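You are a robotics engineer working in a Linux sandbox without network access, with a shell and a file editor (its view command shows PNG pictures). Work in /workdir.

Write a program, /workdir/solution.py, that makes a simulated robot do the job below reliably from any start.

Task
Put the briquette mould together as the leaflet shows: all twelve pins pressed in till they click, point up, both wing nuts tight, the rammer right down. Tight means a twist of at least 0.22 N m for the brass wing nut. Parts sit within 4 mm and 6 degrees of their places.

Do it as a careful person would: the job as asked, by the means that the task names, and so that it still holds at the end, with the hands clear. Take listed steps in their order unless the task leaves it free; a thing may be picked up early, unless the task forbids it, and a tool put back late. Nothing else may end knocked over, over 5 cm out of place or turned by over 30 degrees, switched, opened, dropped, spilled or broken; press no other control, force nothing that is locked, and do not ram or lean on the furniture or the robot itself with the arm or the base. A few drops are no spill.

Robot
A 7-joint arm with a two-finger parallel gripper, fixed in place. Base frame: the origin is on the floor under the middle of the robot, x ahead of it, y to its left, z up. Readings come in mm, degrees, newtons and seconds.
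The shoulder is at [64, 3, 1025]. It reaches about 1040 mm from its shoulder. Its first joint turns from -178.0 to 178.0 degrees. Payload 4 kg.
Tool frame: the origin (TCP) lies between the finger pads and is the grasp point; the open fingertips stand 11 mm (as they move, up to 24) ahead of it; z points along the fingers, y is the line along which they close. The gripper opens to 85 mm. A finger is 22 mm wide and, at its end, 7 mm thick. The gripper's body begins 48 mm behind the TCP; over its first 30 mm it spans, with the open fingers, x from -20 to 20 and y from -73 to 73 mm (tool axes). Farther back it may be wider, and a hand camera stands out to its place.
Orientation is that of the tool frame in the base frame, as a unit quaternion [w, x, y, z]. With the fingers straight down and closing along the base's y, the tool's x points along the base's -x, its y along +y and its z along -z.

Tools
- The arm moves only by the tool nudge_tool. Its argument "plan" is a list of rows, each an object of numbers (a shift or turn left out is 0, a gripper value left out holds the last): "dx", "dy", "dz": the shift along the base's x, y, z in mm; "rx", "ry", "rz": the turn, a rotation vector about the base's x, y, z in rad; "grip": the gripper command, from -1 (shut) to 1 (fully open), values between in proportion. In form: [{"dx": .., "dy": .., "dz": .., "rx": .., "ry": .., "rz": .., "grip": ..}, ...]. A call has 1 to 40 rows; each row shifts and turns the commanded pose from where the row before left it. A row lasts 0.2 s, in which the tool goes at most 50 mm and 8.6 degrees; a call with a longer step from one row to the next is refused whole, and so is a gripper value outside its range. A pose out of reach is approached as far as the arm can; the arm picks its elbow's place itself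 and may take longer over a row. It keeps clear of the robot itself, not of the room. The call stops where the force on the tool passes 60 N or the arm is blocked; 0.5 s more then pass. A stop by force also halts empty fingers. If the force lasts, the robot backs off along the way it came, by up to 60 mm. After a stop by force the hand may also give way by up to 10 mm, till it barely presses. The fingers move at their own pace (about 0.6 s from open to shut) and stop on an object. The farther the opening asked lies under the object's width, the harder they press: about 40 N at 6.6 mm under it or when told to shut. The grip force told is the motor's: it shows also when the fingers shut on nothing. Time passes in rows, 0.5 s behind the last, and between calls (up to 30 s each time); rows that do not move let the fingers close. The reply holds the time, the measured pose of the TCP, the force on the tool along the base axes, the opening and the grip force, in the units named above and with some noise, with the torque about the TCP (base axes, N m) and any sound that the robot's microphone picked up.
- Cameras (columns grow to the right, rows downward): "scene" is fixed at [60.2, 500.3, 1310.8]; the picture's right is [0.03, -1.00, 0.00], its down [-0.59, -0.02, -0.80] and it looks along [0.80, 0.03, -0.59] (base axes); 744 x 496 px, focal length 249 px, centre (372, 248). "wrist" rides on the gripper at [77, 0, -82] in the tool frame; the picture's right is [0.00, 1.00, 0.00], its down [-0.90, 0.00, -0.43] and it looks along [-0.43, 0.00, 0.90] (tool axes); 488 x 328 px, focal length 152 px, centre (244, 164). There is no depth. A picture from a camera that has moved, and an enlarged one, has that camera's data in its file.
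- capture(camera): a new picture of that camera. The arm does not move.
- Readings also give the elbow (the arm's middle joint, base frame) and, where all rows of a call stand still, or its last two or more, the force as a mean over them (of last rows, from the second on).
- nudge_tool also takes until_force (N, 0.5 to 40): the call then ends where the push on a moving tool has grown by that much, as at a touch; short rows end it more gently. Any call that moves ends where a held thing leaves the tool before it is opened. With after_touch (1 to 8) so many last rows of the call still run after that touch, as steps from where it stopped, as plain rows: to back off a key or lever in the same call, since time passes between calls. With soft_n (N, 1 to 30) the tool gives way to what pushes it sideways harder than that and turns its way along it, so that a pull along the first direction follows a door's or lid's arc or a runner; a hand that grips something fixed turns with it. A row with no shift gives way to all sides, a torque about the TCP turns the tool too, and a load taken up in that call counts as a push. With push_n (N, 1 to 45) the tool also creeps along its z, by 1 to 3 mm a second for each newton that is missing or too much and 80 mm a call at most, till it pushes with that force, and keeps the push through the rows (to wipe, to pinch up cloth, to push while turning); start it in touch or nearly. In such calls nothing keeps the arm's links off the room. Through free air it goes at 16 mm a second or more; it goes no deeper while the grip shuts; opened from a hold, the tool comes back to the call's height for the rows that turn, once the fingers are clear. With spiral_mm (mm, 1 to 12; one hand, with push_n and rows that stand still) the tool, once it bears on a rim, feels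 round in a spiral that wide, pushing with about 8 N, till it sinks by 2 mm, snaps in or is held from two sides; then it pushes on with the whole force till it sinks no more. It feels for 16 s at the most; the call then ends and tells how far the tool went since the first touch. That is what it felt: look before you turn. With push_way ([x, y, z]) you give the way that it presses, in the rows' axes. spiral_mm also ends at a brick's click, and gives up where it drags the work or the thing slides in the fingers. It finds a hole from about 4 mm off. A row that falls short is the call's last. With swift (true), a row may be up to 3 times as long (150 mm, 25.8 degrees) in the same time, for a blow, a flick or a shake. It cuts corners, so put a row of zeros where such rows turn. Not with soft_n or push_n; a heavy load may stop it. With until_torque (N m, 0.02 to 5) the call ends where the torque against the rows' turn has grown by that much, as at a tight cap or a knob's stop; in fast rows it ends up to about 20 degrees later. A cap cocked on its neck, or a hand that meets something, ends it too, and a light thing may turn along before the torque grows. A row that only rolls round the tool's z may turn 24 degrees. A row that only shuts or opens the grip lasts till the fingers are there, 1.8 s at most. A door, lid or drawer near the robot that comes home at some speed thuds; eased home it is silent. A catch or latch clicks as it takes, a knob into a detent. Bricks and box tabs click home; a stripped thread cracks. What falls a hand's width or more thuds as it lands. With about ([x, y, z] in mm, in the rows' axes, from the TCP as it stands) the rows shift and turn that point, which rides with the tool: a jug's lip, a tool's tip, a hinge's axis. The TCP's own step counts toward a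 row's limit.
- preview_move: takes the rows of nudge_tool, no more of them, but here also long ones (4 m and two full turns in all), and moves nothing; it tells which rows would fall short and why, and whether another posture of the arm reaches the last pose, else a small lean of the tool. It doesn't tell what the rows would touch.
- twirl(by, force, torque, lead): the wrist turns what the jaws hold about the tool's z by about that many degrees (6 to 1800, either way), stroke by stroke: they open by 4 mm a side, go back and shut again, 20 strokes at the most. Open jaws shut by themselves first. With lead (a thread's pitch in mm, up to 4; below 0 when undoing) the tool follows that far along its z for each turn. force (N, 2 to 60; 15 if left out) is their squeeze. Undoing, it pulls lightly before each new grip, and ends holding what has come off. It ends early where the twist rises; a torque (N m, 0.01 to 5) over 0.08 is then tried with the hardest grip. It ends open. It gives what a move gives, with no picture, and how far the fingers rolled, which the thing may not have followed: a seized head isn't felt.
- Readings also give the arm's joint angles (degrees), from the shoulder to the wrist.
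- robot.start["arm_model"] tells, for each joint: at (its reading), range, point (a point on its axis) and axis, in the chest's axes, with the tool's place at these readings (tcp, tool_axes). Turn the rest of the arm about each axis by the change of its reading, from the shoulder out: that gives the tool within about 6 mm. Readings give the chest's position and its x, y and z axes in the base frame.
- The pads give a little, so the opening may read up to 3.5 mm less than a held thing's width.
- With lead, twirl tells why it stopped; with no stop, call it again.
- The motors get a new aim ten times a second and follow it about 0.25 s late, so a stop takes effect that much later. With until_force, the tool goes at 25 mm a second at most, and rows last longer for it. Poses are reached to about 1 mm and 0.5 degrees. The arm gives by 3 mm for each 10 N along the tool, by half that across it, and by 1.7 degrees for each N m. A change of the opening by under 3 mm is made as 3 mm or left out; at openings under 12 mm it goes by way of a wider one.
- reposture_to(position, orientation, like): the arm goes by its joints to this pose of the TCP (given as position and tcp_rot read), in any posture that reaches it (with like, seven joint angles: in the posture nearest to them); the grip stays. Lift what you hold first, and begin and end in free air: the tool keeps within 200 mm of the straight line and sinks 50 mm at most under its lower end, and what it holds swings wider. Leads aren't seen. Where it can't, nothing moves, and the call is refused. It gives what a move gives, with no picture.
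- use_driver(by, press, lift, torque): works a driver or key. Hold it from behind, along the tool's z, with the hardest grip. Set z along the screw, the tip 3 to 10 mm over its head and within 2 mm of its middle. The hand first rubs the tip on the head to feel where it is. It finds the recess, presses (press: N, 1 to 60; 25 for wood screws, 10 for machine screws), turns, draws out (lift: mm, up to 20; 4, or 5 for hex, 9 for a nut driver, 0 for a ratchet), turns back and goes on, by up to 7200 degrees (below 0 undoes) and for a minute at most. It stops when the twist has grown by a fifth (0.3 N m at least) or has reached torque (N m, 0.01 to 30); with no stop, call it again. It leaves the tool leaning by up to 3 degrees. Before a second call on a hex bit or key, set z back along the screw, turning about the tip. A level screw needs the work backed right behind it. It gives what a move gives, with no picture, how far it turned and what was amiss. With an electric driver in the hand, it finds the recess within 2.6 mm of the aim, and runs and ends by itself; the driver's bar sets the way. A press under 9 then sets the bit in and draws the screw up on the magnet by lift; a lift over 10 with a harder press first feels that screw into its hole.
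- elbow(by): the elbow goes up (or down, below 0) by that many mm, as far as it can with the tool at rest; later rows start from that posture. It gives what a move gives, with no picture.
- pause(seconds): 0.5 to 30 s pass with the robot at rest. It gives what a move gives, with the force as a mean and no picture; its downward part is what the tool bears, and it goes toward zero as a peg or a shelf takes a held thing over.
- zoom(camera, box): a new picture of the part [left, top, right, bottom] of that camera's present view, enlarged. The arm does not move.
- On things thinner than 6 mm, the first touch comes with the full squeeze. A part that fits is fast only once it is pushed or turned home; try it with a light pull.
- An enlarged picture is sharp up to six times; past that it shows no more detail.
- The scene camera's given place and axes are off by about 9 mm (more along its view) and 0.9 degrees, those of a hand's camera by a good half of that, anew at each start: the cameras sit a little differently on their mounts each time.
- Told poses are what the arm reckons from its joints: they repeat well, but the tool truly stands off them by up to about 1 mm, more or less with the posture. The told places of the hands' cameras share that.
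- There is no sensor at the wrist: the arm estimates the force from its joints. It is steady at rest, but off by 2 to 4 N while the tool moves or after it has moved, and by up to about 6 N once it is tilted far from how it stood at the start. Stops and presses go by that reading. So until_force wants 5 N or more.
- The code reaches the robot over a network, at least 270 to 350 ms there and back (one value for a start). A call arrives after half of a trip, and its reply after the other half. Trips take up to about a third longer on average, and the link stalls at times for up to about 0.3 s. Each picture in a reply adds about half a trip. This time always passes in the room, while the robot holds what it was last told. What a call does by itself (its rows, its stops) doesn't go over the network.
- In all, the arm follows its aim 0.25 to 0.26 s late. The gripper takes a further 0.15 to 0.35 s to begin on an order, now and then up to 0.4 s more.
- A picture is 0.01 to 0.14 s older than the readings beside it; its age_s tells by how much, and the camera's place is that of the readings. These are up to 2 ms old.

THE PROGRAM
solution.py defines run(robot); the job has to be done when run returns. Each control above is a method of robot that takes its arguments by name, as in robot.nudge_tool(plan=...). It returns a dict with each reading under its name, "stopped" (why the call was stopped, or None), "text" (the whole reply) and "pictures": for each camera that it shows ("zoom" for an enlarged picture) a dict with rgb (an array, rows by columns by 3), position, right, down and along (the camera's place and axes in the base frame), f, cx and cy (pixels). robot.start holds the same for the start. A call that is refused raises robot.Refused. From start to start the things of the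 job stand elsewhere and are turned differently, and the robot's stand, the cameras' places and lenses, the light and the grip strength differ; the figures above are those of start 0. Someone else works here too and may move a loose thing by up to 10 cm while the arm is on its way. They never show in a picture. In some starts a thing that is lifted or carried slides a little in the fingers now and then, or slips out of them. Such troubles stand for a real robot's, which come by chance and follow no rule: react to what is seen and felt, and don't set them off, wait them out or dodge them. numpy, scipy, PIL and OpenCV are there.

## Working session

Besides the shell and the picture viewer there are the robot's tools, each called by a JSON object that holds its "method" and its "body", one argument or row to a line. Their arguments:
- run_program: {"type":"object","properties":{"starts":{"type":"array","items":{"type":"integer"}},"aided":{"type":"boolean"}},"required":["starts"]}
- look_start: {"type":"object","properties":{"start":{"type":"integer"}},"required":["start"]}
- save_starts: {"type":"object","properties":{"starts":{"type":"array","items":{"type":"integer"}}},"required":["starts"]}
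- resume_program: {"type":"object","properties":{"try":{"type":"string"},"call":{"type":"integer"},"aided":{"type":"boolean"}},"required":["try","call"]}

Start 0 reads:
time_s: 0.0
position: [459.4, -28.4, 1094.8]
tcp_rot: [0.001, 0.0, 1.0, 0.0]
force: [0.0, 0.0, 0.0]
moment: [0.0, 0.0, 0.0]
gripper_width: 85.3
finger_force: 0.2
joint angles: [123.7, -42.6, 78.2, 85.5, 42.6, 101.2, 140.6]
elbow: [224.0, -228.0, 1339.1]
chest position: [-0.0, 0.0, 1024.9]
chest axes: [[1.0, 0.0004, 0.0], [-0.0004, 1.0, 0.0], [0.0, 0.0, 1.0]]
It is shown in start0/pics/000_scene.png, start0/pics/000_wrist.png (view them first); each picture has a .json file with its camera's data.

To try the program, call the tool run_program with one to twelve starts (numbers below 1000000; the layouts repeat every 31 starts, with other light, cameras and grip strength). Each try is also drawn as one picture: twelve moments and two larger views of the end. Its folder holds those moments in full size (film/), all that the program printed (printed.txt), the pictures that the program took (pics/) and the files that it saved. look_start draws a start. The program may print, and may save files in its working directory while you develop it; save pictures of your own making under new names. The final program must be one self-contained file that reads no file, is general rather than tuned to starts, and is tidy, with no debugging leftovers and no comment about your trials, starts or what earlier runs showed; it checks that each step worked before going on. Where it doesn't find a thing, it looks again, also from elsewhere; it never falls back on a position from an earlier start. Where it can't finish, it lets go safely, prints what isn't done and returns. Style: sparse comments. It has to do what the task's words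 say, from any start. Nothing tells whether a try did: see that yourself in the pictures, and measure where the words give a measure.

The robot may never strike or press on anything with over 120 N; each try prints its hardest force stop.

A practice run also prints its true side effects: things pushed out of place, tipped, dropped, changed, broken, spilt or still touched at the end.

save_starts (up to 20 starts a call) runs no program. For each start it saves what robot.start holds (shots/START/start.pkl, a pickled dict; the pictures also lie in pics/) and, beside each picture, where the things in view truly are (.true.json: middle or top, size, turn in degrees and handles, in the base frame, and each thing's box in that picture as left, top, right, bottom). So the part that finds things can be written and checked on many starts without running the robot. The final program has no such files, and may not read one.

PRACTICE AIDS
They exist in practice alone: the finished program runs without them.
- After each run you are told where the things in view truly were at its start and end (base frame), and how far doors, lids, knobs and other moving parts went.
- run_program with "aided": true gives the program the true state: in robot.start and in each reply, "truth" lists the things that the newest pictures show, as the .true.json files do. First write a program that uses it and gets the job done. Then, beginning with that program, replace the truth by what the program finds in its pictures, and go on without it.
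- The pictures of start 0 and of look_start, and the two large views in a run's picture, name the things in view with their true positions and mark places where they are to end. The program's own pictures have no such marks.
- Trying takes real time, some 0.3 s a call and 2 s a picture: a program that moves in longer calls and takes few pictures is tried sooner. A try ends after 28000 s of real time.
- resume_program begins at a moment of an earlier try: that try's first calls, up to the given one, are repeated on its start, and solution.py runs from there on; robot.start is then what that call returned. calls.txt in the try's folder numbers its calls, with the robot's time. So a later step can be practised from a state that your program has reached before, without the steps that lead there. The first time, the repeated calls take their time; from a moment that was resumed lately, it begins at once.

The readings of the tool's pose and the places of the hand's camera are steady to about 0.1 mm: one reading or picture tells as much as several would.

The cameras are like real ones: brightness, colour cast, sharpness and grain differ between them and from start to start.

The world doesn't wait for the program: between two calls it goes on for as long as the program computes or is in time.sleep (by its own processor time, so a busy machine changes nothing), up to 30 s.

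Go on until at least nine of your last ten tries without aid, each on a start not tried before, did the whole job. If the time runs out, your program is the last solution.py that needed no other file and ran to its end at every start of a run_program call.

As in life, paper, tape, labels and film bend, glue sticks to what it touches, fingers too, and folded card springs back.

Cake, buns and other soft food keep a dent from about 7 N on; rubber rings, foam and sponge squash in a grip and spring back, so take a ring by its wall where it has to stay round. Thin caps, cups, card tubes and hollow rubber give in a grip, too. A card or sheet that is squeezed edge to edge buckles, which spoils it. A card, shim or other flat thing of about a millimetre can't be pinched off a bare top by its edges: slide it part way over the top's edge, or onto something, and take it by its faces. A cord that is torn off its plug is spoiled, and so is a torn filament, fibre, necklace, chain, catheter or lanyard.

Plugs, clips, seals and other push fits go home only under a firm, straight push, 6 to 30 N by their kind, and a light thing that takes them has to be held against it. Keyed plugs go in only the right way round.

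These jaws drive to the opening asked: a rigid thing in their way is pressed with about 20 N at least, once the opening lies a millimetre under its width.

```bash
cd /workdir; ls -laR . | head -50; cat start0/pics/*.json; nproc; free -g; python3 -c "import numpy, scipy, cv2, PIL; print(numpy.__version__, scipy.__version__, cv2.__version__, PIL.__version__)"; python3 --version
```

```text
.:
total 16
drwxr-xr-x  4 agent agent 4096 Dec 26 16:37 .
drwxr-xr-x 22 root  root  4096 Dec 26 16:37 ..
drwxr-xr-x  2 agent agent 4096 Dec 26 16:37 pics
drwxr-xr-x  3 agent agent 4096 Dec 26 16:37 start0

./pics:
total 8
drwxr-xr-x 2 agent agent 4096 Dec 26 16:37 .
drwxr-xr-x 4 agent agent 4096 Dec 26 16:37 ..

./start0:
total 12
drwxr-xr-x 3 agent agent 4096 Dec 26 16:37 .
drwxr-xr-x 4 agent agent 4096 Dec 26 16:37 ..
drwxr-xr-x 2 agent agent 4096 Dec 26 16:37 pics

./start0/pics:
total 912
drwxr-xr-x 2 agent agent   4096 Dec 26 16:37 .
drwxr-xr-x 3 agent agent   4096 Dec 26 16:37 ..
-rw-r--r-- 1 agent agent    195 Jan  1  1970 000_scene.json
-rw-r--r-- 1 agent agent 653131 Jan  1  1970 000_scene.png
-rw-r--r-- 1 agent agent    190 Jan  1  1970 000_wrist.json
-rw-r--r-- 1 agent agent 258647 Jan  1  1970 000_wrist.png
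{"position": [60.2, 500.3, 1310.8], "right": [0.0322, -0.9995, 0.0], "down": [-0.5933, -0.0191, -0.8047], "along": [0.8043, 0.0259, -0.5936], "f": 249.3, "cx": 372.0, "cy": 248.0, "age_s": 0.062}{"position": [381.0, -27.9, 1175.8], "right": [-0.0004, 1.0, 0.0004], "down": [0.9023, 0.0001, 0.431], "along": [0.431, 0.0005, -0.9023], "f": 152.2, "cx": 244.0, "cy": 164.0, "age_s": 0.04}2
               total        used        free      shared  buff/cache   available
Mem:               3           0           3           0           0           3
Swap:              0           0           0
2.3.5 1.16.1 4.12.0 12.3.0
Python 3.13.15
```

View /workdir/start0/pics/000_scene.png

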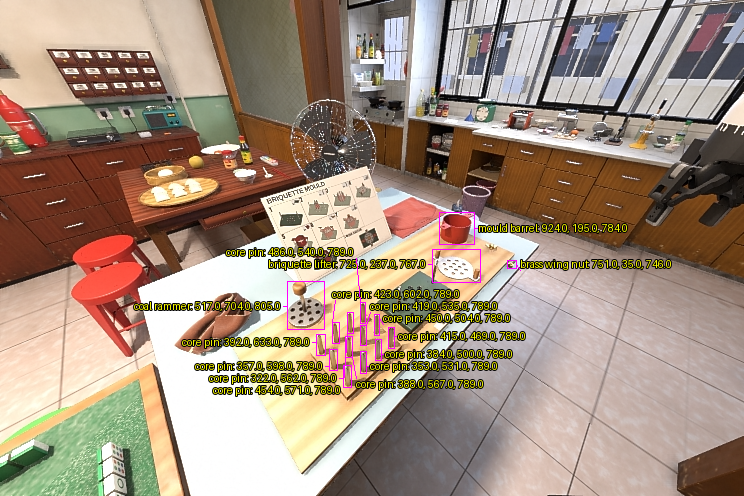

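View /workdir/start0/pics/000_wrist.png

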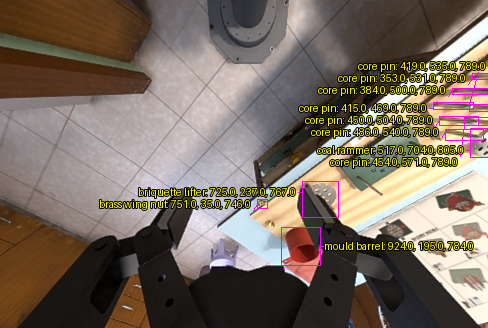

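{"method": "save_starts", "body": {
  "starts": [0,1,2,3,4,5,6,7,8,9,10,11,12,13,14,15,16,17,18,19]
}}

```text
shots/0: start.pkl, pics/000_scene.true.json, pics/000_wrist.true.json
shots/1: start.pkl, pics/000_scene.true.json, pics/000_wrist.true.json
shots/2: start.pkl, pics/000_scene.true.json, pics/000_wrist.true.json
shots/3: start.pkl, pics/000_scene.true.json, pics/000_wrist.true.json
shots/4: start.pkl, pics/000_scene.true.json, pics/000_wrist.true.json
shots/5: start.pkl, pics/000_scene.true.json, pics/000_wrist.true.json
shots/6: start.pkl, pics/000_scene.true.json, pics/000_wrist.true.json
shots/7: start.pkl, pics/000_scene.true.json, pics/000_wrist.true.json
shots/8: start.pkl, pics/000_scene.true.json, pics/000_wrist.true.json
shots/9: start.pkl, pics/000_scene.true.json, pics/000_wrist.true.json
shots/10: start.pkl, pics/000_scene.true.json, pics/000_wrist.true.json
shots/11: start.pkl, pics/000_scene.true.json, pics/000_wrist.true.json
shots/12: start.pkl, pics/000_scene.true.json, pics/000_wrist.true.json
shots/13: start.pkl, pics/000_scene.true.json, pics/000_wrist.true.json
shots/14: start.pkl, pics/000_scene.true.json, pics/000_wrist.true.json
shots/15: start.pkl, pics/000_scene.true.json, pics/000_wrist.true.json
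shots/16: start.pkl, pics/000_scene.true.json, pics/000_wrist.true.json
shots/17: start.pkl, pics/000_scene.true.json, pics/000_wrist.true.json
shots/18: start.pkl, pics/000_scene.true.json, pics/000_wrist.true.json
shots/19: start.pkl, pics/000_scene.true.json, pics/000_wrist.true.json
```

```bash
cd /workdir; ls -R shots | head -30; cat shots/0/pics/*scene.true.json; python3 -c "
import pickle
d=pickle.load(open('shots/0/start.pkl','rb'))
for k,v in d.items():
    if k!='pictures': print(k,':',v)
"
```

```text
shots:
0
1
10
11
12
13
14
15
16
17
18
19
2
3
4
5
6
7
8
9

shots/0:
pics
start.pkl

shots/0/pics:
000_scene.json
000_scene.png
000_scene.true.json
{"time_s": 0.0, "things": [{"name": "briquette lifter", "centre": [725.0, 237.0, 767.0], "size": [118.0, 172.0, 40.0], "yaw": -45.0, "tilt": 0, "foot_top_z": [747.0, 787.0], "box": [432, 249, 480, 282]}, {"name": "mould barrel", "centre": [924.0, 195.0, 784.0], "size": [186.0, 110.0, 75.0], "yaw": -51.0, "tilt": 0, "foot_top_z": [747.0, 822.0], "box": [439, 212, 474, 244]}, {"name": "coal rammer", "centre": [517.0, 704.0, 805.0], "size": [100.0, 100.0, 116.0], "yaw": -73.0, "tilt": 0, "foot_top_z": [747.0, 863.0], "box": [287, 281, 324, 329]}, {"name": "core pin", "centre": [322.0, 562.0, 789.0], "size": [12.0, 12.0, 85.0], "yaw": -45.0, "tilt": 0, "foot_top_z": [747.0, 832.0], "box": [343, 365, 351, 387]}, {"name": "core pin", "centre": [353.0, 531.0, 789.0], "size": [12.0, 12.0, 85.0], "yaw": -45.0, "tilt": 0, "foot_top_z": [747.0, 832.0], "box": [360, 351, 366, 373]}, {"name": "core pin", "centre": [384.0, 500.0, 789.0], "size": [12.0, 12.0, 85.0], "yaw": -45.0, "tilt": 0, "foot_top_z": [747.0, 832.0], "box": [375, 339, 381, 360]}, {"name": "core pin", "centre": [415.0, 469.0, 789.0], "size": [12.0, 12.0, 85.0], "yaw":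 -45.0, "tilt": 0, "foot_top_z": [747.0, 832.0], "box": [388, 327, 394, 348]}, {"name": "core pin", "centre": [357.0, 598.0, 789.0], "size": [12.0, 12.0, 85.0], "yaw": -45.0, "tilt": 0, "foot_top_z": [747.0, 832.0], "box": [329, 349, 337, 370]}, {"name": "core pin", "centre": [388.0, 567.0, 789.0], "size": [12.0, 12.0, 85.0], "yaw": -45.0, "tilt": 0, "foot_top_z": [747.0, 832.0], "box": [345, 336, 352, 357]}, {"name": "core pin", "centre": [419.0, 535.0, 789.0], "size": [12.0, 12.0, 85.0], "yaw": -45.0, "tilt": 0, "foot_top_z": [747.0, 832.0], "box": [360, 325, 366, 345]}, {"name": "core pin", "centre": [450.0, 504.0, 789.0], "size": [12.0, 12.0, 85.0], "yaw": -45.0, "tilt": 0, "foot_top_z": [747.0, 832.0], "box": [374, 314, 379, 335]}, {"name": "core pin", "centre": [392.0, 633.0, 789.0], "size": [12.0, 12.0, 85.0], "yaw": -45.0, "tilt": 0, "foot_top_z": [747.0, 832.0], "box": [316, 334, 325, 355]}, {"name": "core pin", "centre": [423.0, 602.0, 789.0], "size": [12.0, 12.0, 85.0], "yaw": -45.0, "tilt": 0, "foot_top_z": [747.0, 832.0], "box": [332, 322, 339, 343]}, {"name": "core pin", "centre": [454.0, 571.0, 789.0], "size": [12.0, 12.0, 85.0], "yaw": -45.0, "tilt": 0, "foot_top_z": [747.0, 832.0], "box": [347, 312, 353, 333]}, {"name": "core pin", "centre": [486.0, 540.0, 789.0], "size": [12.0, 12.0, 85.0], "yaw": -45.0, "tilt": 0, "foot_top_z": [747.0, 832.0], "box": [360, 302, 365, 323]}, {"name": "brass wing nut", "centre": [751.0, 35.0, 746.0], "size": [42.0, 17.0, 22.0], "yaw": 120.0, "tilt": 0, "foot_top_z": [735.0, 757.0], "box": [507, 260, 516, 268]}]}stopped : None
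text : time_s: 0.0
position: [459.4, -28.4, 1094.8]
tcp_rot: [0.001, 0.0, 1.0, 0.0]
force: [0.0, 0.0, 0.0]
moment: [0.0, 0.0, 0.0]
gripper_width: 85.3
finger_force: 0.2
joint angles: [123.7, -42.6, 78.2, 85.5, 42.6, 101.2, 140.6]
elbow: [224.0, -228.0, 1339.1]
chest position: [-0.0, 0.0, 1024.9]
chest axes: [[1.0, 0.0004, 0.0], [-0.0004, 1.0, 0.0], [0.0, 0.0, 1.0]]
time_s : 0.0
position : [459.4, -28.4, 1094.8]
tcp_rot : [0.001, 0.0, 1.0, 0.0]
force : [0.0, 0.0, 0.0]
moment : [0.0, 0.0, 0.0]
gripper_width : 85.3
finger_force : 0.2
joint angles : [123.7, -42.6, 78.2, 85.5, 42.6, 101.2, 140.6]
elbow : [224.0, -228.0, 1339.1]
chest position : [-0.0, 0.0, 1024.9]
chest axes : [[1.0, 0.0004, 0.0], [-0.0004, 1.0, 0.0], [0.0, 0.0, 1.0]]
arm_model : {'at': [123.66, -42.65, 78.2, 85.55, 42.62, 101.18, 140.59], 'range': [[-175.0, 175.0], [-126.0, 126.0], [-175.0, 175.0], [2.0, 145.0], [-175.0, 175.0], [-117.0, 117.0], [-175.0, 175.0]], 'point': [[60.0, 0.0, -128.4], [64.5, 3.0, 0.0], [148.8, -112.1, 154.7], [224.1, -227.7, 313.7], [378.6, -94.9, 358.6], [458.8, -28.9, 379.3], [459.0, -28.8, 211.9]], 'axis': [[0.0, 0.0, 1.0], [-0.8324, -0.5542, 0.0], [-0.3755, 0.5639, -0.7355], [-0.5693, 0.4859, 0.6632], [-0.7583, -0.6219, -0.1953], [-0.6339, 0.7734, -0.0013], [-0.002, 0.0001, 1.0]], 'slides': [False, False, False, False, False, False, False], 'tcp': [459.3, -28.8, 69.8], 'tool_axes': [[-1.0, 0.0011, -0.002], [0.0011, 1.0, -0.0001], [0.002, -0.0001, -1.0]]}
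```

```bash
cd /workdir; for i in $(seq 0 19); do python3 - <<EOF
import json,pickle
d=pickle.load(open('shots/$i/start.pkl','rb'))
t=json.load(open('shots/$i/pics/000_scene.true.json'))['things']
p=d['pictures']['scene']
print($i,'tcp',d['position'],'chest',d['chest position'],'cam',p['position'],p['along'],p['f'],p['rgb'].shape, d['pictures']['wrist']['f'])
import numpy as np
pins=[x['centre'] for x in t if x['name']=='core pin']
print('    pins',len(pins),np.mean(pins,0).round(), [x['yaw'] for x in t if x['name']=='core pin'][:1])
for x in t:
    if x['name']!='core pin': print('   ',x['name'],x['centre'],x['size'],x['yaw'],x['foot_top_z'])
EOF
done
```

```text
0 tcp [459.4, -28.4, 1094.8] chest [-0.0, 0.0, 1024.9] cam [  60.2  500.3 1310.8] [ 0.8043  0.0259 -0.5936] 249.3 (496, 744, 3) 152.2
    pins 12 [404. 551. 789.] [-45.0]
    briquette lifter [725.0, 237.0, 767.0] [118.0, 172.0, 40.0] -45.0 [747.0, 787.0]
    mould barrel [924.0, 195.0, 784.0] [186.0, 110.0, 75.0] -51.0 [747.0, 822.0]
    coal rammer [517.0, 704.0, 805.0] [100.0, 100.0, 116.0] -73.0 [747.0, 863.0]
    brass wing nut [751.0, 35.0, 746.0] [42.0, 17.0, 22.0] 120.0 [735.0, 757.0]
1 tcp [336.2, 250.1, 1069.9] chest [0.1, -0.2, 1024.8] cam [ 227.2  497.7 1308.1] [ 0.5679 -0.1832 -0.8025] 322.2 (496, 744, 3) 152.2
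    pins 12 [333. 480. 789.] [-45.0]
    briquette lifter [654.0, 166.0, 767.0] [118.0, 172.0, 40.0] -45.0 [747.0, 787.0]
    mould barrel [890.0, 89.0, 784.0] [186.0, 110.0, 75.0] -36.0 [747.0, 822.0]
    coal rammer [498.0, 612.0, 805.0] [100.0, 100.0, 116.0] -151.0 [747.0, 863.0]
    brass wing nut [674.0, -3.0, 755.0] [42.0, 17.0, 22.0] 19.0 [747.0, 764.0]
2 tcp [456.0, 59.0, 1054.2] chest [0.0, -0.1, 1024.9] cam [  58.5  500.7 1468.9] [ 0.663   0.0598 -0.7462] 341.0 (496, 744, 3) 152.2
    pins 12 [333. 551. 789.] [-45.0]
    briquette lifter [654.0, 237.0, 767.0] [118.0, 172.0, 40.0] -45.0 [747.0, 787.0]
    mould barrel [848.0, 248.0, 784.0] [186.0, 110.0, 75.0] -45.0 [747.0, 822.0]
    coal rammer [443.0, 639.0, 805.0] [100.0, 100.0, 116.0] -110.0 [747.0, 863.0]
    brass wing nut [733.0, 89.0, 755.0] [42.0, 17.0, 22.0] 106.0 [747.0, 764.0]
3 tcp [343.8, 305.0, 1029.3] chest [0.0, 0.1, 1024.7] cam [ 225.   644.9 1307.8] [ 0.3954 -0.4    -0.8268] 329.1 (496, 744, 3) 152.2
    pins 12 [333. 480. 789.] [-45.0]
    briquette lifter [654.0, 166.0, 767.0] [118.0, 172.0, 40.0] -45.0 [747.0, 787.0]
    mould barrel [864.0, 130.0, 784.0] [186.0, 110.0, 75.0] 128.0 [747.0, 822.0]
    coal rammer [495.0, 573.0, 805.0] [100.0, 100.0, 116.0] 14.0 [747.0, 863.0]
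    brass wing nut [777.0, -24.0, 755.0] [42.0, 17.0, 22.0] -134.0 [747.0, 764.0]
4 tcp [248.9, 426.1, 1018.2] chest [0.0, -0.1, 1025.0] cam [ 400.   647.5 1305.9] [ 4.000e-04 -1.934e-01 -9.811e-01] 249.3 (496, 744, 3) 152.2
    pins 12 [227. 586. 789.] [-45.0]
    briquette lifter [548.0, 272.0, 767.0] [118.0, 172.0, 40.0] -45.0 [747.0, 787.0]
    mould barrel [807.0, 235.0, 784.0] [186.0, 110.0, 75.0] -60.0 [747.0, 822.0]
    coal rammer [333.0, 678.0, 805.0] [100.0, 100.0, 116.0] -63.0 [747.0, 863.0]
    brass wing nut [566.0, 68.0, 743.0] [42.0, 17.0, 22.0] 102.0 [735.0, 752.0]
5 tcp [478.5, 257.3, 1003.2] chest [-0.1, 0.0, 1024.8] cam [  58.1  647.2 1308.9] [ 0.6331 -0.2254 -0.7405] 288.9 (496, 744, 3) 152.2
    pins 12 [368. 586. 789.] [-45.0]
    briquette lifter [689.0, 272.0, 767.0] [118.0, 172.0, 40.0] -45.0 [747.0, 787.0]
    mould barrel [926.0, 188.0, 784.0] [186.0, 110.0, 75.0] 51.0 [747.0, 822.0]
    coal rammer [505.0, 673.0, 805.0] [100.0, 100.0, 116.0] 163.0 [747.0, 863.0]
    brass wing nut [770.0, 121.0, 755.0] [42.0, 17.0, 22.0] 13.0 [747.0, 764.0]
6 tcp [384.3, 253.1, 999.1] chest [-0.0, 0.1, 1024.7] cam [ 400.5  645.8 1466.3] [ 0.0383 -0.3286 -0.9437] 365.8 (496, 744, 3) 152.2
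    pins 12 [262. 551. 789.] [-45.0]
    briquette lifter [548.0, 204.0, 767.0] [118.0, 172.0, 40.0] -138.0 [747.0, 787.0]
    mould barrel [791.0, 230.0, 784.0] [186.0, 110.0, 75.0] -146.0 [747.0, 822.0]
    coal rammer [389.0, 659.0, 805.0] [100.0, 100.0, 116.0] -9.0 [747.0, 863.0]
    brass wing nut [626.0, 83.0, 755.0] [42.0, 17.0, 22.0] -157.0 [747.0, 764.0]
7 tcp [486.4, -37.8, 996.0] chest [0.2, 0.1, 1024.9] cam [  59.6  498.  1310.1] [ 0.7485 -0.1512 -0.6457] 305.0 (496, 744, 3) 152.2
    pins 12 [368. 516. 789.] [-45.0]
    briquette lifter [689.0, 202.0, 767.0] [118.0, 172.0, 40.0] -45.0 [747.0, 787.0]
    mould barrel [946.0, 167.0, 784.0] [186.0, 110.0, 75.0] 155.0 [747.0, 822.0]
    coal rammer [507.0, 651.0, 805.0] [100.0, 100.0, 116.0] 73.0 [747.0, 863.0]
    brass wing nut [787.0, 53.0, 755.0] [42.0, 17.0, 22.0] 131.0 [747.0, 764.0]
8 tcp [392.8, 238.9, 1073.2] chest [-0.1, -0.1, 1024.6] cam [ 226.3  495.2 1308.4] [ 0.495  -0.3732 -0.7847] 313.6 (496, 744, 3) 152.2
    pins 12 [439. 516. 789.] [-45.0]
    briquette lifter [738.0, 184.0, 767.0] [118.0, 172.0, 40.0] 34.0 [747.0, 787.0]
    mould barrel [1020.0, 150.0, 784.0] [186.0, 110.0, 75.0] -38.0 [747.0, 822.0]
    coal rammer [601.0, 626.0, 805.0] [100.0, 100.0, 116.0] -96.0 [747.0, 863.0]
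    brass wing nut [811.0, -12.0, 745.0] [42.0, 17.0, 22.0] 112.0 [726.0, 764.0]
9 tcp [528.9, 139.1, 1011.0] chest [0.0, 0.1, 1024.9] cam [  54.5  495.  1467.5] [ 0.3483 -0.3918 -0.8516] 344.4 (496, 744, 3) 152.2
    pins 12 [333. 551. 789.] [-45.0]
    briquette lifter [654.0, 237.0, 767.0] [118.0, 172.0, 40.0] -45.0 [747.0, 787.0]
    mould barrel [848.0, 248.0, 784.0] [186.0, 110.0, 75.0] -45.0 [747.0, 822.0]
    coal rammer [449.0, 685.0, 805.0] [100.0, 100.0, 116.0] -121.0 [747.0, 863.0]
    brass wing nut [665.0, 31.0, 743.0] [42.0, 17.0, 22.0] 98.0 [735.0, 752.0]
10 tcp [432.1, 157.4, 1040.7] chest [0.0, -0.1, 1024.7] cam [ 228.5  648.4 1469. ] [ 0.661  -0.1258 -0.7398] 301.1 (496, 744, 3) 152.2
    pins 12 [368. 516. 789.] [-45.0]
    briquette lifter [689.0, 202.0, 767.0] [118.0, 172.0, 40.0] -45.0 [747.0, 787.0]
    mould barrel [918.0, 187.0, 784.0] [186.0, 110.0, 75.0] -36.0 [747.0, 822.0]
    coal rammer [455.0, 641.0, 805.0] [100.0, 100.0, 116.0] -171.0 [747.0, 863.0]
    brass wing nut [691.0, 17.0, 743.0] [42.0, 17.0, 22.0] 161.0 [735.0, 752.0]
11 tcp [64.8, 370.4, 1087.9] chest [-0.0, 0.0, 1024.9] cam [ 221.9  642.9 1467.9] [ 0.1531 -0.5544 -0.818 ] 280.8 (496, 744, 3) 152.2
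    pins 12 [298. 516. 789.] [-45.0]
    briquette lifter [595.0, 182.0, 767.0] [118.0, 172.0, 40.0] 58.0 [747.0, 787.0]
    mould barrel [860.0, 206.0, 784.0] [186.0, 110.0, 75.0] -39.0 [747.0, 822.0]
    coal rammer [389.0, 646.0, 805.0] [100.0, 100.0, 116.0] 146.0 [747.0, 863.0]
    brass wing nut [665.0, 28.0, 755.0] [42.0, 17.0, 22.0] 151.0 [747.0, 764.0]
12 tcp [452.3, 77.3, 1057.7] chest [-0.2, 0.1, 1024.7] cam [  56.6  642.9 1309.9] [ 0.5118 -0.5494 -0.6604] 341.5 (496, 744, 3) 152.2
    pins 12 [368. 586. 789.] [-45.0]
    briquette lifter [689.0, 273.0, 767.0] [118.0, 172.0, 40.0] -45.0 [747.0, 787.0]
    mould barrel [888.0, 217.0, 784.0] [186.0, 110.0, 75.0] -88.0 [747.0, 822.0]
    coal rammer [484.0, 670.0, 805.0] [100.0, 100.0, 116.0] -54.0 [747.0, 863.0]
    brass wing nut [751.0, 129.0, 755.0] [42.0, 17.0, 22.0] -55.0 [747.0, 764.0]
13 tcp [107.9, 446.7, 1039.6] chest [-0.2, -0.0, 1024.7] cam [  52.2  644.1 1467.3] [ 0.1719 -0.4636 -0.8692] 277.9 (496, 744, 3) 152.2
    pins 12 [262. 551. 789.] [-45.0]
    briquette lifter [583.0, 237.0, 767.0] [118.0, 172.0, 40.0] -45.0 [747.0, 787.0]
    mould barrel [778.0, 248.0, 784.0] [186.0, 110.0, 75.0] -45.0 [747.0, 822.0]
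    coal rammer [391.0, 704.0, 805.0] [100.0, 100.0, 116.0] -101.0 [747.0, 863.0]
    brass wing nut [610.0, 74.0, 755.0] [42.0, 17.0, 22.0] -131.0 [747.0, 764.0]
14 tcp [429.9, 103.5, 1081.7] chest [0.1, -0.2, 1025.0] cam [  58.9  500.2 1309.1] [ 0.6948  0.0132 -0.719 ] 291.9 (496, 744, 3) 152.2
    pins 12 [262. 551. 789.] [-45.0]
    briquette lifter [544.0, 173.0, 767.0] [118.0, 172.0, 40.0] -149.0 [747.0, 787.0]
    mould barrel [778.0, 247.0, 784.0] [186.0, 110.0, 75.0] -45.0 [747.0, 822.0]
    coal rammer [402.0, 639.0, 805.0] [100.0, 100.0, 116.0] 67.0 [747.0, 863.0]
    brass wing nut [731.0, 60.0, 755.0] [42.0, 17.0, 22.0] -120.0 [747.0, 764.0]
15 tcp [403.1, 272.8, 1067.0] chest [0.1, -0.0, 1024.8] cam [ 402.5  499.4 1305.9] [ 0.194  -0.0494 -0.9798] 249.3 (496, 744, 3) 152.2
    pins 12 [297. 586. 789.] [-45.0]
    briquette lifter [666.0, 344.0, 767.0] [118.0, 172.0, 40.0] 118.0 [747.0, 787.0]
    mould barrel [843.0, 239.0, 784.0] [186.0, 110.0, 75.0] 75.0 [747.0, 822.0]
    coal rammer [412.0, 677.0, 805.0] [100.0, 100.0, 116.0] -134.0 [747.0, 863.0]
    brass wing nut [665.0, 54.0, 744.0] [42.0, 17.0, 22.0] 59.0 [727.0, 762.0]
16 tcp [-10.2, 459.3, 1022.3] chest [-0.2, 0.2, 1024.9] cam [ 397.9  647.9 1465.9] [-0.1632 -0.1617 -0.9732] 268.1 (496, 744, 3) 152.2
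    pins 12 [262. 622. 789.] [-45.0]
    briquette lifter [583.0, 308.0, 767.0] [118.0, 172.0, 40.0] -45.0 [747.0, 787.0]
    mould barrel [778.0, 319.0, 784.0] [186.0, 110.0, 75.0] -45.0 [747.0, 822.0]
    coal rammer [372.0, 774.0, 805.0] [100.0, 100.0, 116.0] -165.0 [747.0, 863.0]
    brass wing nut [575.0, 133.0, 743.0] [42.0, 17.0, 22.0] 96.0 [728.0, 758.0]
17 tcp [514.4, 46.5, 1047.3] chest [0.0, 0.0, 1024.7] cam [  59.4  499.8 1309.7] [ 0.7349 -0.011  -0.6781] 347.6 (496, 744, 3) 152.2
    pins 12 [298. 516. 789.] [-45.0]
    briquette lifter [643.0, 233.0, 767.0] [118.0, 172.0, 40.0] -135.0 [747.0, 787.0]
    mould barrel [837.0, 181.0, 784.0] [186.0, 110.0, 75.0] 35.0 [747.0, 822.0]
    coal rammer [458.0, 618.0, 805.0] [100.0, 100.0, 116.0] 168.0 [747.0, 863.0]
    brass wing nut [600.0, 43.0, 743.0] [42.0, 17.0, 22.0] 5.0 [735.0, 752.0]
18 tcp [20.6, 469.9, 1015.6] chest [0.1, 0.1, 1024.8] cam [  52.3  643.7 1467.5] [ 0.18   -0.4887 -0.8537] 300.4 (496, 744, 3) 152.2
    pins 12 [368. 586. 789.] [-45.0]
    briquette lifter [689.0, 272.0, 767.0] [118.0, 172.0, 40.0] -45.0 [747.0, 787.0]
    mould barrel [952.0, 244.0, 784.0] [186.0, 110.0, 75.0] 143.0 [747.0, 822.0]
    coal rammer [517.0, 704.0, 805.0] [100.0, 100.0, 116.0] -127.0 [747.0, 863.0]
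    brass wing nut [771.0, 115.0, 755.0] [42.0, 17.0, 22.0] 128.0 [747.0, 764.0]
19 tcp [324.6, 325.6, 1090.7] chest [0.0, -0.1, 1024.7] cam [ 224.7  493.9 1308.2] [ 0.3705 -0.4811 -0.7945] 287.2 (496, 744, 3) 152.2
    pins 12 [439. 516. 789.] [-45.0]
    briquette lifter [760.0, 202.0, 767.0] [118.0, 172.0, 40.0] -45.0 [747.0, 787.0]
    mould barrel [955.0, 213.0, 784.0] [186.0, 110.0, 75.0] -45.0 [747.0, 822.0]
    coal rammer [592.0, 732.0, 801.0] [100.0, 100.0, 116.0] 44.0 [735.0, 867.0]
    brass wing nut [763.0, 20.0, 743.0] [42.0, 17.0, 22.0] -109.0 [729.0, 757.0]
```

```bash
cd /workdir; cat > first.py <<'EOF'
import numpy as np
def run(robot):
    r = robot.zoom(camera="scene", box=[255, 160, 395, 260])
    r = robot.zoom(camera="scene", box=[270, 270, 420, 410])
    r = robot.zoom(camera="scene", box=[390, 200, 530, 320])
    print(r["text"])
EOF
cp first.py solution.py
```

```text
(no output)
```

{"method": "run_program", "body": {
  "starts": [0],
  "aided": true
}}

```text
start 0: the program ran to its end; ended at 1 s after 3 calls; force stops 0; side effects: none; picture: runs/002_start0/film.png
truly, at the start (base frame, mm): briquette lifter middle [725.0, 237.0, 767.0], turned -45.0 degrees; mould barrel middle [924.0, 195.0, 784.0], turned -51.0 degrees; coal rammer middle [517.0, 704.0, 805.0], turned -73.0 degrees; core pin middle [322.0, 562.0, 789.0], turned -45.0 degrees; core pin middle [353.0, 531.0, 789.0], turned -45.0 degrees; core pin middle [384.0, 500.0, 789.0], turned -45.0 degrees; core pin middle [415.0, 469.0, 789.0], turned -45.0 degrees; core pin middle [357.0, 598.0, 789.0], turned -45.0 degrees; core pin middle [388.0, 567.0, 789.0], turned -45.0 degrees; core pin middle [419.0, 535.0, 789.0], turned -45.0 degrees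; core pin middle [450.0, 504.0, 789.0], turned -45.0 degrees; core pin middle [392.0, 633.0, 789.0], turned -45.0 degrees; core pin middle [423.0, 602.0, 789.0], turned -45.0 degrees; core pin middle [454.0, 571.0, 789.0], turned -45.0 degrees; core pin middle [486.0, 540.0, 789.0], turned -45.0 degrees; brass wing nut middle [751.0, 35.0, 746.0], turned 120.0 degrees
truly, at the end (base frame, mm): briquette lifter middle [725.0, 237.0, 767.0], turned -45.0 degrees; mould barrel middle [924.0, 195.0, 784.0], turned -51.0 degrees; coal rammer middle [517.0, 704.0, 805.0], turned -73.0 degrees; core pin middle [322.0, 562.0, 789.0], turned -45.0 degrees; core pin middle [353.0, 531.0, 789.0], turned -45.0 degrees; core pin middle [384.0, 500.0, 789.0], turned -45.0 degrees; core pin middle [415.0, 469.0, 789.0], turned -45.0 degrees; core pin middle [357.0, 598.0, 789.0], turned -45.0 degrees; core pin middle [388.0, 567.0, 789.0], turned -45.0 degrees; core pin middle [419.0, 535.0, 789.0], turned -45.0 degrees; core pin middle [450.0, 504.0, 789.0], turned -45.0 degrees; core pin middle [392.0, 633.0, 789.0], turned -45.0 degrees; core pin middle [423.0, 602.0, 789.0], turned -45.0 degrees; core pin middle [454.0, 571.0, 789.0], turned -45.0 degrees; core pin middle [486.0, 540.0, 789.0], turned -45.0 degrees; brass wing nut middle [751.0, 35.0, 746.0], turned 120.0 degrees
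4.13 times; it has an f, cx and cy of its own
```

```bash
cd /workdir; ls -R runs | head -50; cat runs/002_start0/calls.txt; cat runs/002_start0/printed.txt
```

```text
runs:
002_start0

runs/002_start0:
calls.txt
film
film.png
pics
printed.txt
solution.py

runs/002_start0/film:
00_0s.png
01_0s.png
02_0s.png
03_0s.png
04_0s.png
05_0s.png
06_1s.png
07_1s.png
08_1s.png
09_1s.png
10_1s.png
11_1s.png

runs/002_start0/pics:
000_scene.json
000_scene.png
000_wrist.json
000_wrist.png
001_zoom.json
001_zoom.png
002_zoom.json
002_zoom.png
003_zoom.json
003_zoom.png
1 0.2 s zoom
2 0.7 s zoom
3 1.1 s zoom
4.13 times; it has an f, cx and cy of its own
```

View /workdir/runs/002_start0/film.png

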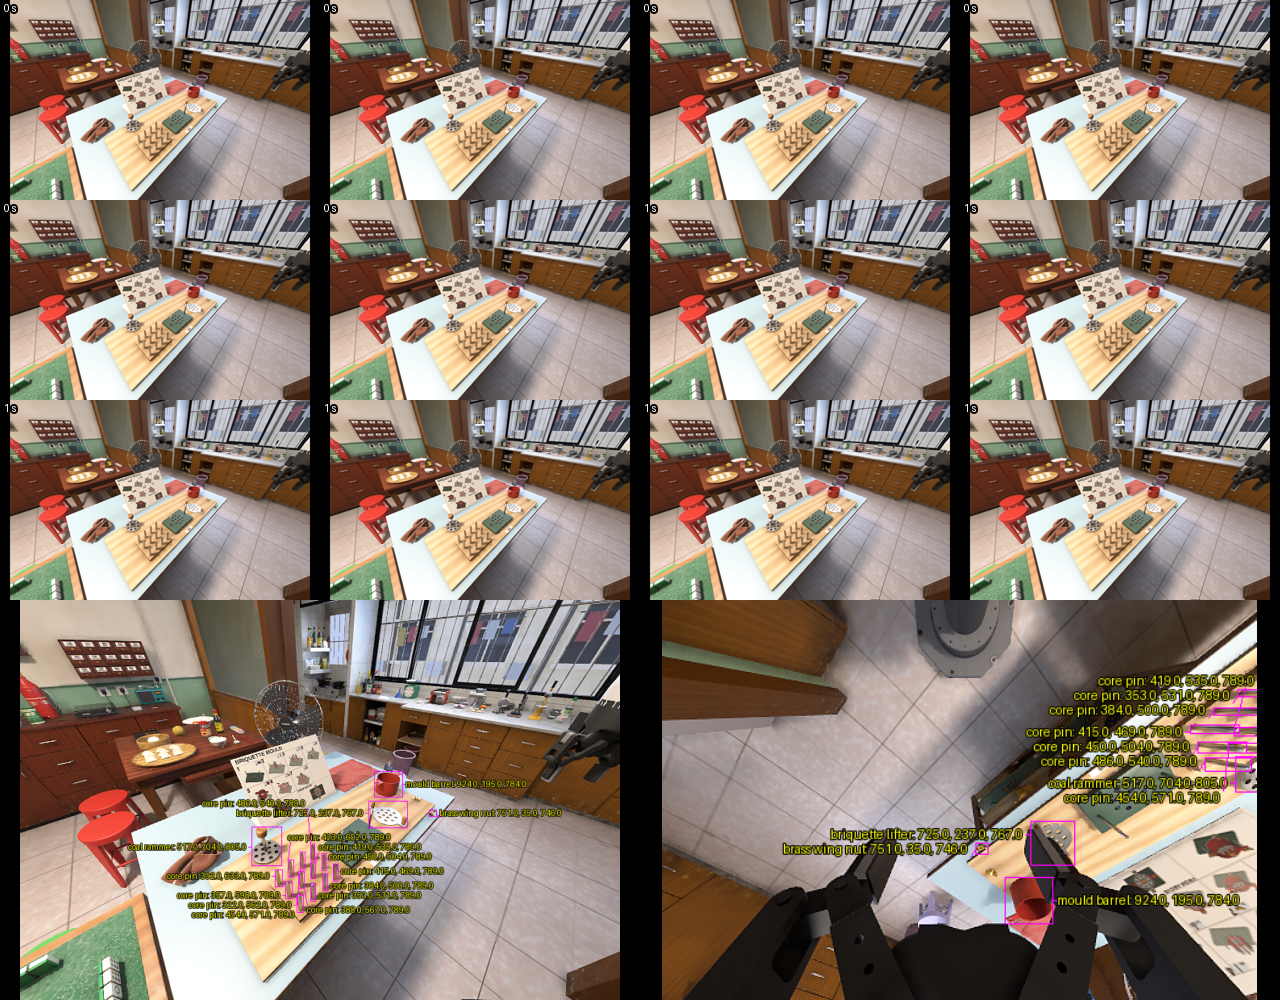

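View /workdir/runs/002_start0/pics/001_zoom.png

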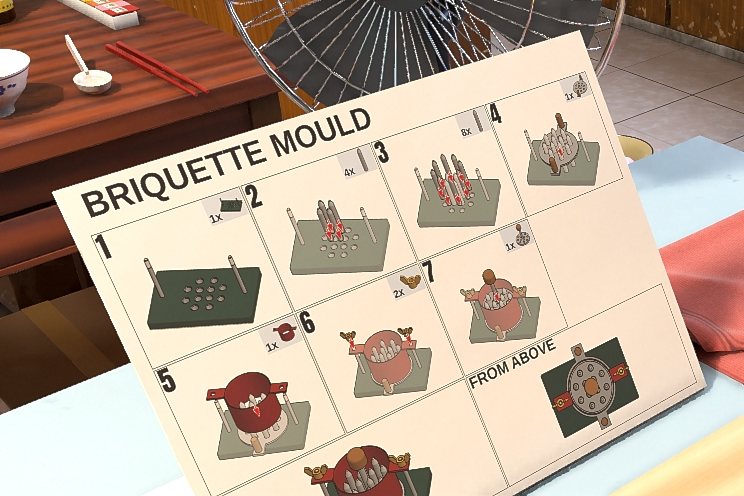

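View /workdir/runs/002_start0/pics/002_zoom.png

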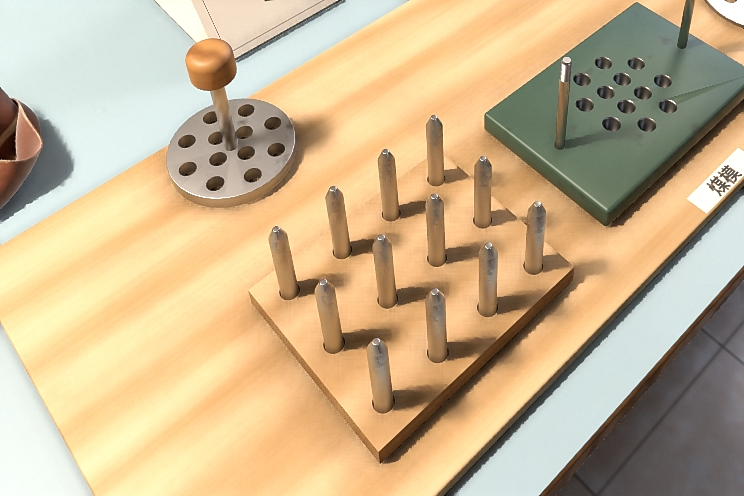

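View /workdir/runs/002_start0/pics/003_zoom.png

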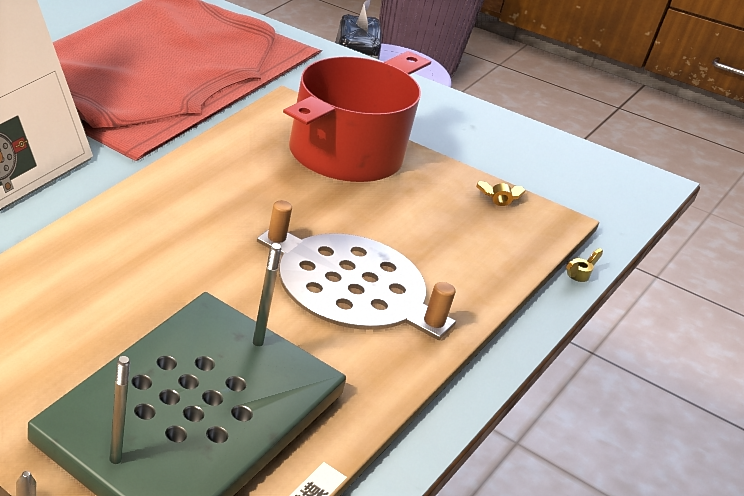

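```bash
cd /workdir; cat > solution.py <<'EOF'
import numpy as np
from scipy.spatial.transform import Rotation as Ro
def rot(r):
    q=r["tcp_rot"]; return Ro.from_quat([q[1],q[2],q[3],q[0]])
def down(yaw):
    return Ro.from_euler('z',yaw,degrees=True)*Ro.from_quat([0,1,0,0])
def goto(robot,r,p,R,grip=None):
    p0=np.array(r["position"]); d=np.array(p)-p0; w=(R*rot(r).inv()).as_rotvec()
    n=int(max(np.linalg.norm(d)/40,np.linalg.norm(w)/0.13,1))+1
    row=dict(dx=d[0]/n,dy=d[1]/n,dz=d[2]/n,rx=w[0]/n,ry=w[1]/n,rz=w[2]/n)
    if grip is not None: row["grip"]=grip
    r=robot.nudge_tool(plan=[row]*n)
    print(r["text"]); print(list(r["pictures"]), list(r))
    return r
def run(robot):
    r=robot.start
    robot.zoom(camera="scene", box=[265, 175, 345, 228])
    robot.zoom(camera="scene", box=[315, 165, 395, 218])
    robot.zoom(camera="scene", box=[275, 210, 395, 290])
    r=goto(robot,r,[560,390,950],down(45))
    z=robot.zoom(camera="wrist", box=[164,100,324,208]); print(z["text"], {k:v for k,v in z["pictures"]["zoom"].items() if k!='rgb'}, z["pictures"]["zoom"]["rgb"].shape)
    r=goto(robot,r,[725,237,900],down(45))
    z=robot.zoom(camera="wrist", box=[144,100,344,234])
    r=goto(robot,r,[751,35,850],down(45))
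    z=robot.zoom(camera="wrist", box=[194,140,294,208])
    r=goto(robot,r,[800,170,950],down(45))
    r=goto(robot,r,[900,190,930],down(45))
    z=robot.zoom(camera="wrist", box=[144,100,344,234])
EOF
```

```text
(no output)
```

{"method": "run_program", "body": {
  "starts": [0],
  "aided": true
}}

```text
start 0: the program ran to its end; ended at 12 s after 12 calls; force stops 0; side effects: none; picture: runs/003_start0/film.png
truly, at the start (base frame, mm): briquette lifter middle [725.0, 237.0, 767.0], turned -45.0 degrees; mould barrel middle [924.0, 195.0, 784.0], turned -51.0 degrees; coal rammer middle [517.0, 704.0, 805.0], turned -73.0 degrees; core pin middle [322.0, 562.0, 789.0], turned -45.0 degrees; core pin middle [353.0, 531.0, 789.0], turned -45.0 degrees; core pin middle [384.0, 500.0, 789.0], turned -45.0 degrees; core pin middle [415.0, 469.0, 789.0], turned -45.0 degrees; core pin middle [357.0, 598.0, 789.0], turned -45.0 degrees; core pin middle [388.0, 567.0, 789.0], turned -45.0 degrees; core pin middle [419.0, 535.0, 789.0], turned -45.0 degrees; core pin middle [450.0, 504.0, 789.0], turned -45.0 degrees; core pin middle [392.0, 633.0, 789.0], turned -45.0 degrees; core pin middle [423.0, 602.0, 789.0], turned -45.0 degrees; core pin middle [454.0, 571.0, 789.0], turned -45.0 degrees; core pin middle [486.0, 540.0, 789.0], turned -45.0 degrees; brass wing nut middle [751.0, 35.0, 746.0], turned 120.0 degrees
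truly, at the end (base frame, mm): briquette lifter middle [725.0, 237.0, 767.0], turned -45.0 degrees; mould barrel middle [924.0, 195.0, 784.0], turned -51.0 degrees; coal rammer middle [517.0, 704.0, 805.0], turned -73.0 degrees; core pin middle [322.0, 562.0, 789.0], turned -45.0 degrees; core pin middle [353.0, 531.0, 789.0], turned -45.0 degrees; core pin middle [384.0, 500.0, 789.0], turned -45.0 degrees; core pin middle [415.0, 469.0, 789.0], turned -45.0 degrees; core pin middle [357.0, 598.0, 789.0], turned -45.0 degrees; core pin middle [388.0, 567.0, 789.0], turned -45.0 degrees; core pin middle [419.0, 535.0, 789.0], turned -45.0 degrees; core pin middle [450.0, 504.0, 789.0], turned -45.0 degrees; core pin middle [392.0, 633.0, 789.0], turned -45.0 degrees; core pin middle [423.0, 602.0, 789.0], turned -45.0 degrees; core pin middle [454.0, 571.0, 789.0], turned -45.0 degrees; core pin middle [486.0, 540.0, 789.0], turned -45.0 degrees; brass wing nut middle [751.0, 35.0, 746.0], turned 120.0 degrees
[674.6, 120.4, 899.3]
tcp_rot: [0.002, -0.344, 0.939, 0.004]
force: [-0.2, -2.2, 1.3]
moment: [0.36, 0.13, -0.02]
gripper_width: 85.3
finger_force: 0.0
joint angles: [165.9, -79.9, 74.9, 57.3, 89.1, 107.7, 175.5]
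elbow: [462.9, -91.2, 1105.0]
out of reach, approached as far as the arm can: row 6 (row 6: joint 7 at its end (1 is at the shoulder); short by 11.0 mm and 1.0 degrees)
joints allow a turn about the tool's z of: [350.0, 0.0]
chest position: [-0.0, 0.0, 1024.9]
chest axes: [[1.0, 0.0, 0.0], [0.0, 1.0, 0.0], [0.0, 0.0, 1.0]]
[] ['stopped', 'text', 'time_s', 'position', 'tcp_rot', 'force', 'moment', 'gripper_width', 'finger_force', 'joint angles', 'elbow', 'out of reach, approached as far as the arm can', "joints allow a turn about the tool's z of", 'chest position', 'chest axes', 'truth', 'pictures']
time_s: 10.2
position: [675.5, 120.2, 899.4]
tcp_rot: [0.001, -0.344, 0.939, 0.003]
force: [-0.3, -1.3, 1.6]
moment: [0.23, 0.08, 0.01]
gripper_width: 85.3
finger_force: 0.0
joint angles: [166.0, -79.8, 75.1, 57.0, 89.1, 107.7, 175.7]
elbow: [463.0, -90.0, 1106.0]
out of reach, approached as far as the arm can: row 1 (row 1: joint 7 at its end (1 is at the shoulder); short by 35.0 mm and 1.0 degrees)
joints allow a turn about the tool's z of: [350.0, 0.0]
chest position: [-0.0, 0.0, 1024.9]
chest axes: [[1.0, 0.0, 0.0], [0.0, 1.0, 0.0], [0.0, 0.0, 1.0]]
[] ['stopped', 'text', 'time_s', 'position', 'tcp_rot', 'force', 'moment', 'gripper_width', 'finger_force', 'joint angles', 'elbow', 'out of reach, approached as far as the arm can', "joints allow a turn about the tool's z of", 'chest position', 'chest axes', 'truth', 'pictures']
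time_s: 11.2
position: [676.5, 120.0, 899.6]
tcp_rot: [0.003, -0.34, 0.941, 0.003]
force: [-1.9, -1.1, 1.6]
moment: [0.13, -0.14, 0.0]
gripper_width: 85.3
finger_force: 0.0
joint angles: [166.1, -79.7, 75.1, 56.7, 89.2, 107.6, 175.4]
elbow: [463.0, -90.0, 1106.0]
out of reach, approached as far as the arm can: row 1 (row 1: joint 7 at its end (1 is at the shoulder); short by 39.0 mm and 1.0 degrees)
joints allow a turn about the tool's z of: [350.0, 0.0]
chest position: [-0.0, 0.0, 1024.9]
chest axes: [[1.0, 0.0, 0.0], [0.0, 1.0, 0.0], [0.0, 0.0, 1.0]]
[] ['stopped', 'text', 'time_s', 'position', 'tcp_rot', 'force', 'moment', 'gripper_width', 'finger_force', 'joint angles', 'elbow', 'out of reach, approached as far as the arm can', "joints allow a turn about the tool's z of", 'chest position', 'chest axes', 'truth', 'pictures']
```

```bash
cd /workdir; ls runs/003_start0/pics; head -40 runs/003_start0/printed.txt; python3 -c "
from PIL import Image
ims=[Image.open(f'runs/003_start0/pics/00{i}_zoom.png') for i in (1,2,3)]
print([i.size for i in ims])
W=Image.new('RGB',(1488,992))
W.paste(ims[0],(0,0));W.paste(ims[1],(744,0));W.paste(ims[2],(0,496));W.save('/tmp/a.png')"
```

```text
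000_scene.json
000_scene.png
000_wrist.json
000_wrist.png
001_zoom.json
001_zoom.png
002_zoom.json
002_zoom.png
003_zoom.json
003_zoom.png
005_zoom.json
005_zoom.png
008_zoom.json
008_zoom.png
010_zoom.json
010_zoom.png
014_zoom.json
014_zoom.png
time_s: 4.0
position: [532.3, 271.7, 990.0]
tcp_rot: [-0.001, -0.276, 0.961, 0.001]
force: [-0.5, -1.8, 1.2]
moment: [0.3, -0.14, 0.04]
gripper_width: 85.3
finger_force: 0.2
joint angles: [175.5, -57.1, 95.2, 70.1, 57.2, 96.5, 146.1]
elbow: [410.0, -15.0, 1258.9]
out of reach, approached as far as the arm can: row 9 (row 9: joint 1 at its end (1 is at the shoulder); short by 15.0 mm and 2.0 degrees)
joints allow a turn about the tool's z of: [320.0, -30.0]
chest position: [-0.0, 0.0, 1024.9]
chest axes: [[1.0, 0.0001, 0.0], [-0.0001, 1.0, 0.0], [0.0, 0.0, 1.0]]
[] ['stopped', 'text', 'time_s', 'position', 'tcp_rot', 'force', 'moment', 'gripper_width', 'finger_force', 'joint angles', 'elbow', 'out of reach, approached as far as the arm can', "joints allow a turn about the tool's z of", 'chest position', 'chest axes', 'truth', 'pictures']
3.04 times; it has an f, cx and cy of its own {'position': array([ 466.1,  231.4, 1071.9]), 'right': array([-0.531 ,  0.8473,  0.0036]), 'down': array([0.7655, 0.4779, 0.4308]), 'along': array([ 0.3634,  0.2315, -0.9024]), 'f': 462.3, 'cx': 244.0, 'cy': 194.4, 'age_s': 0.044} (328, 488, 3)
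time_s: 5.6
position: [545.6, 268.3, 985.3]
tcp_rot: [-0.001, -0.281, 0.96, 0.002]
force: [-3.0, -1.2, -0.6]
moment: [0.13, -0.35, -0.1]
gripper_width: 85.3
finger_force: 0.0
joint angles: [175.6, -58.2, 95.5, 68.4, 58.2, 96.7, 148.3]
elbow: [414.1, -15.0, 1251.9]
out of reach, approached as far as the arm can: row 1 (row 1: joint 1 at its end (1 is at the shoulder); short by 22.0 mm and 2.0 degrees)
joints allow a turn about the tool's z of: [320.0, -30.0]
chest position: [-0.0, 0.0, 1024.9]
chest axes: [[1.0, 0.0, 0.0], [0.0, 1.0, 0.0], [0.0, 0.0, 1.0]]
[] ['stopped', 'text', 'time_s', 'position', 'tcp_rot', 'force', 'moment', 'gripper_width', 'finger_force', 'joint angles', 'elbow', 'out of reach, approached as far as the arm can', "joints allow a turn about the tool's z of", 'chest position', 'chest axes', 'truth', 'pictures']
time_s: 8.7
position: [674.6, 120.4, 899.3]
tcp_rot: [0.002, -0.344, 0.939, 0.004]
force: [-0.2, -2.2, 1.3]
moment: [0.36, 0.13, -0.02]
gripper_width: 85.3
finger_force: 0.0
joint angles: [165.9, -79.9, 74.9, 57.3, 89.1, 107.7, 175.5]
elbow: [462.9, -91.2, 1105.0]
out of reach, approached as far as the arm can: row 6 (row 6: joint 7 at its end (1 is at the shoulder); short by 11.0 mm and 1.0 degrees)
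joints allow a turn about the tool's z of: [350.0, 0.0]
[(744, 496), (744, 496), (744, 496)]
```

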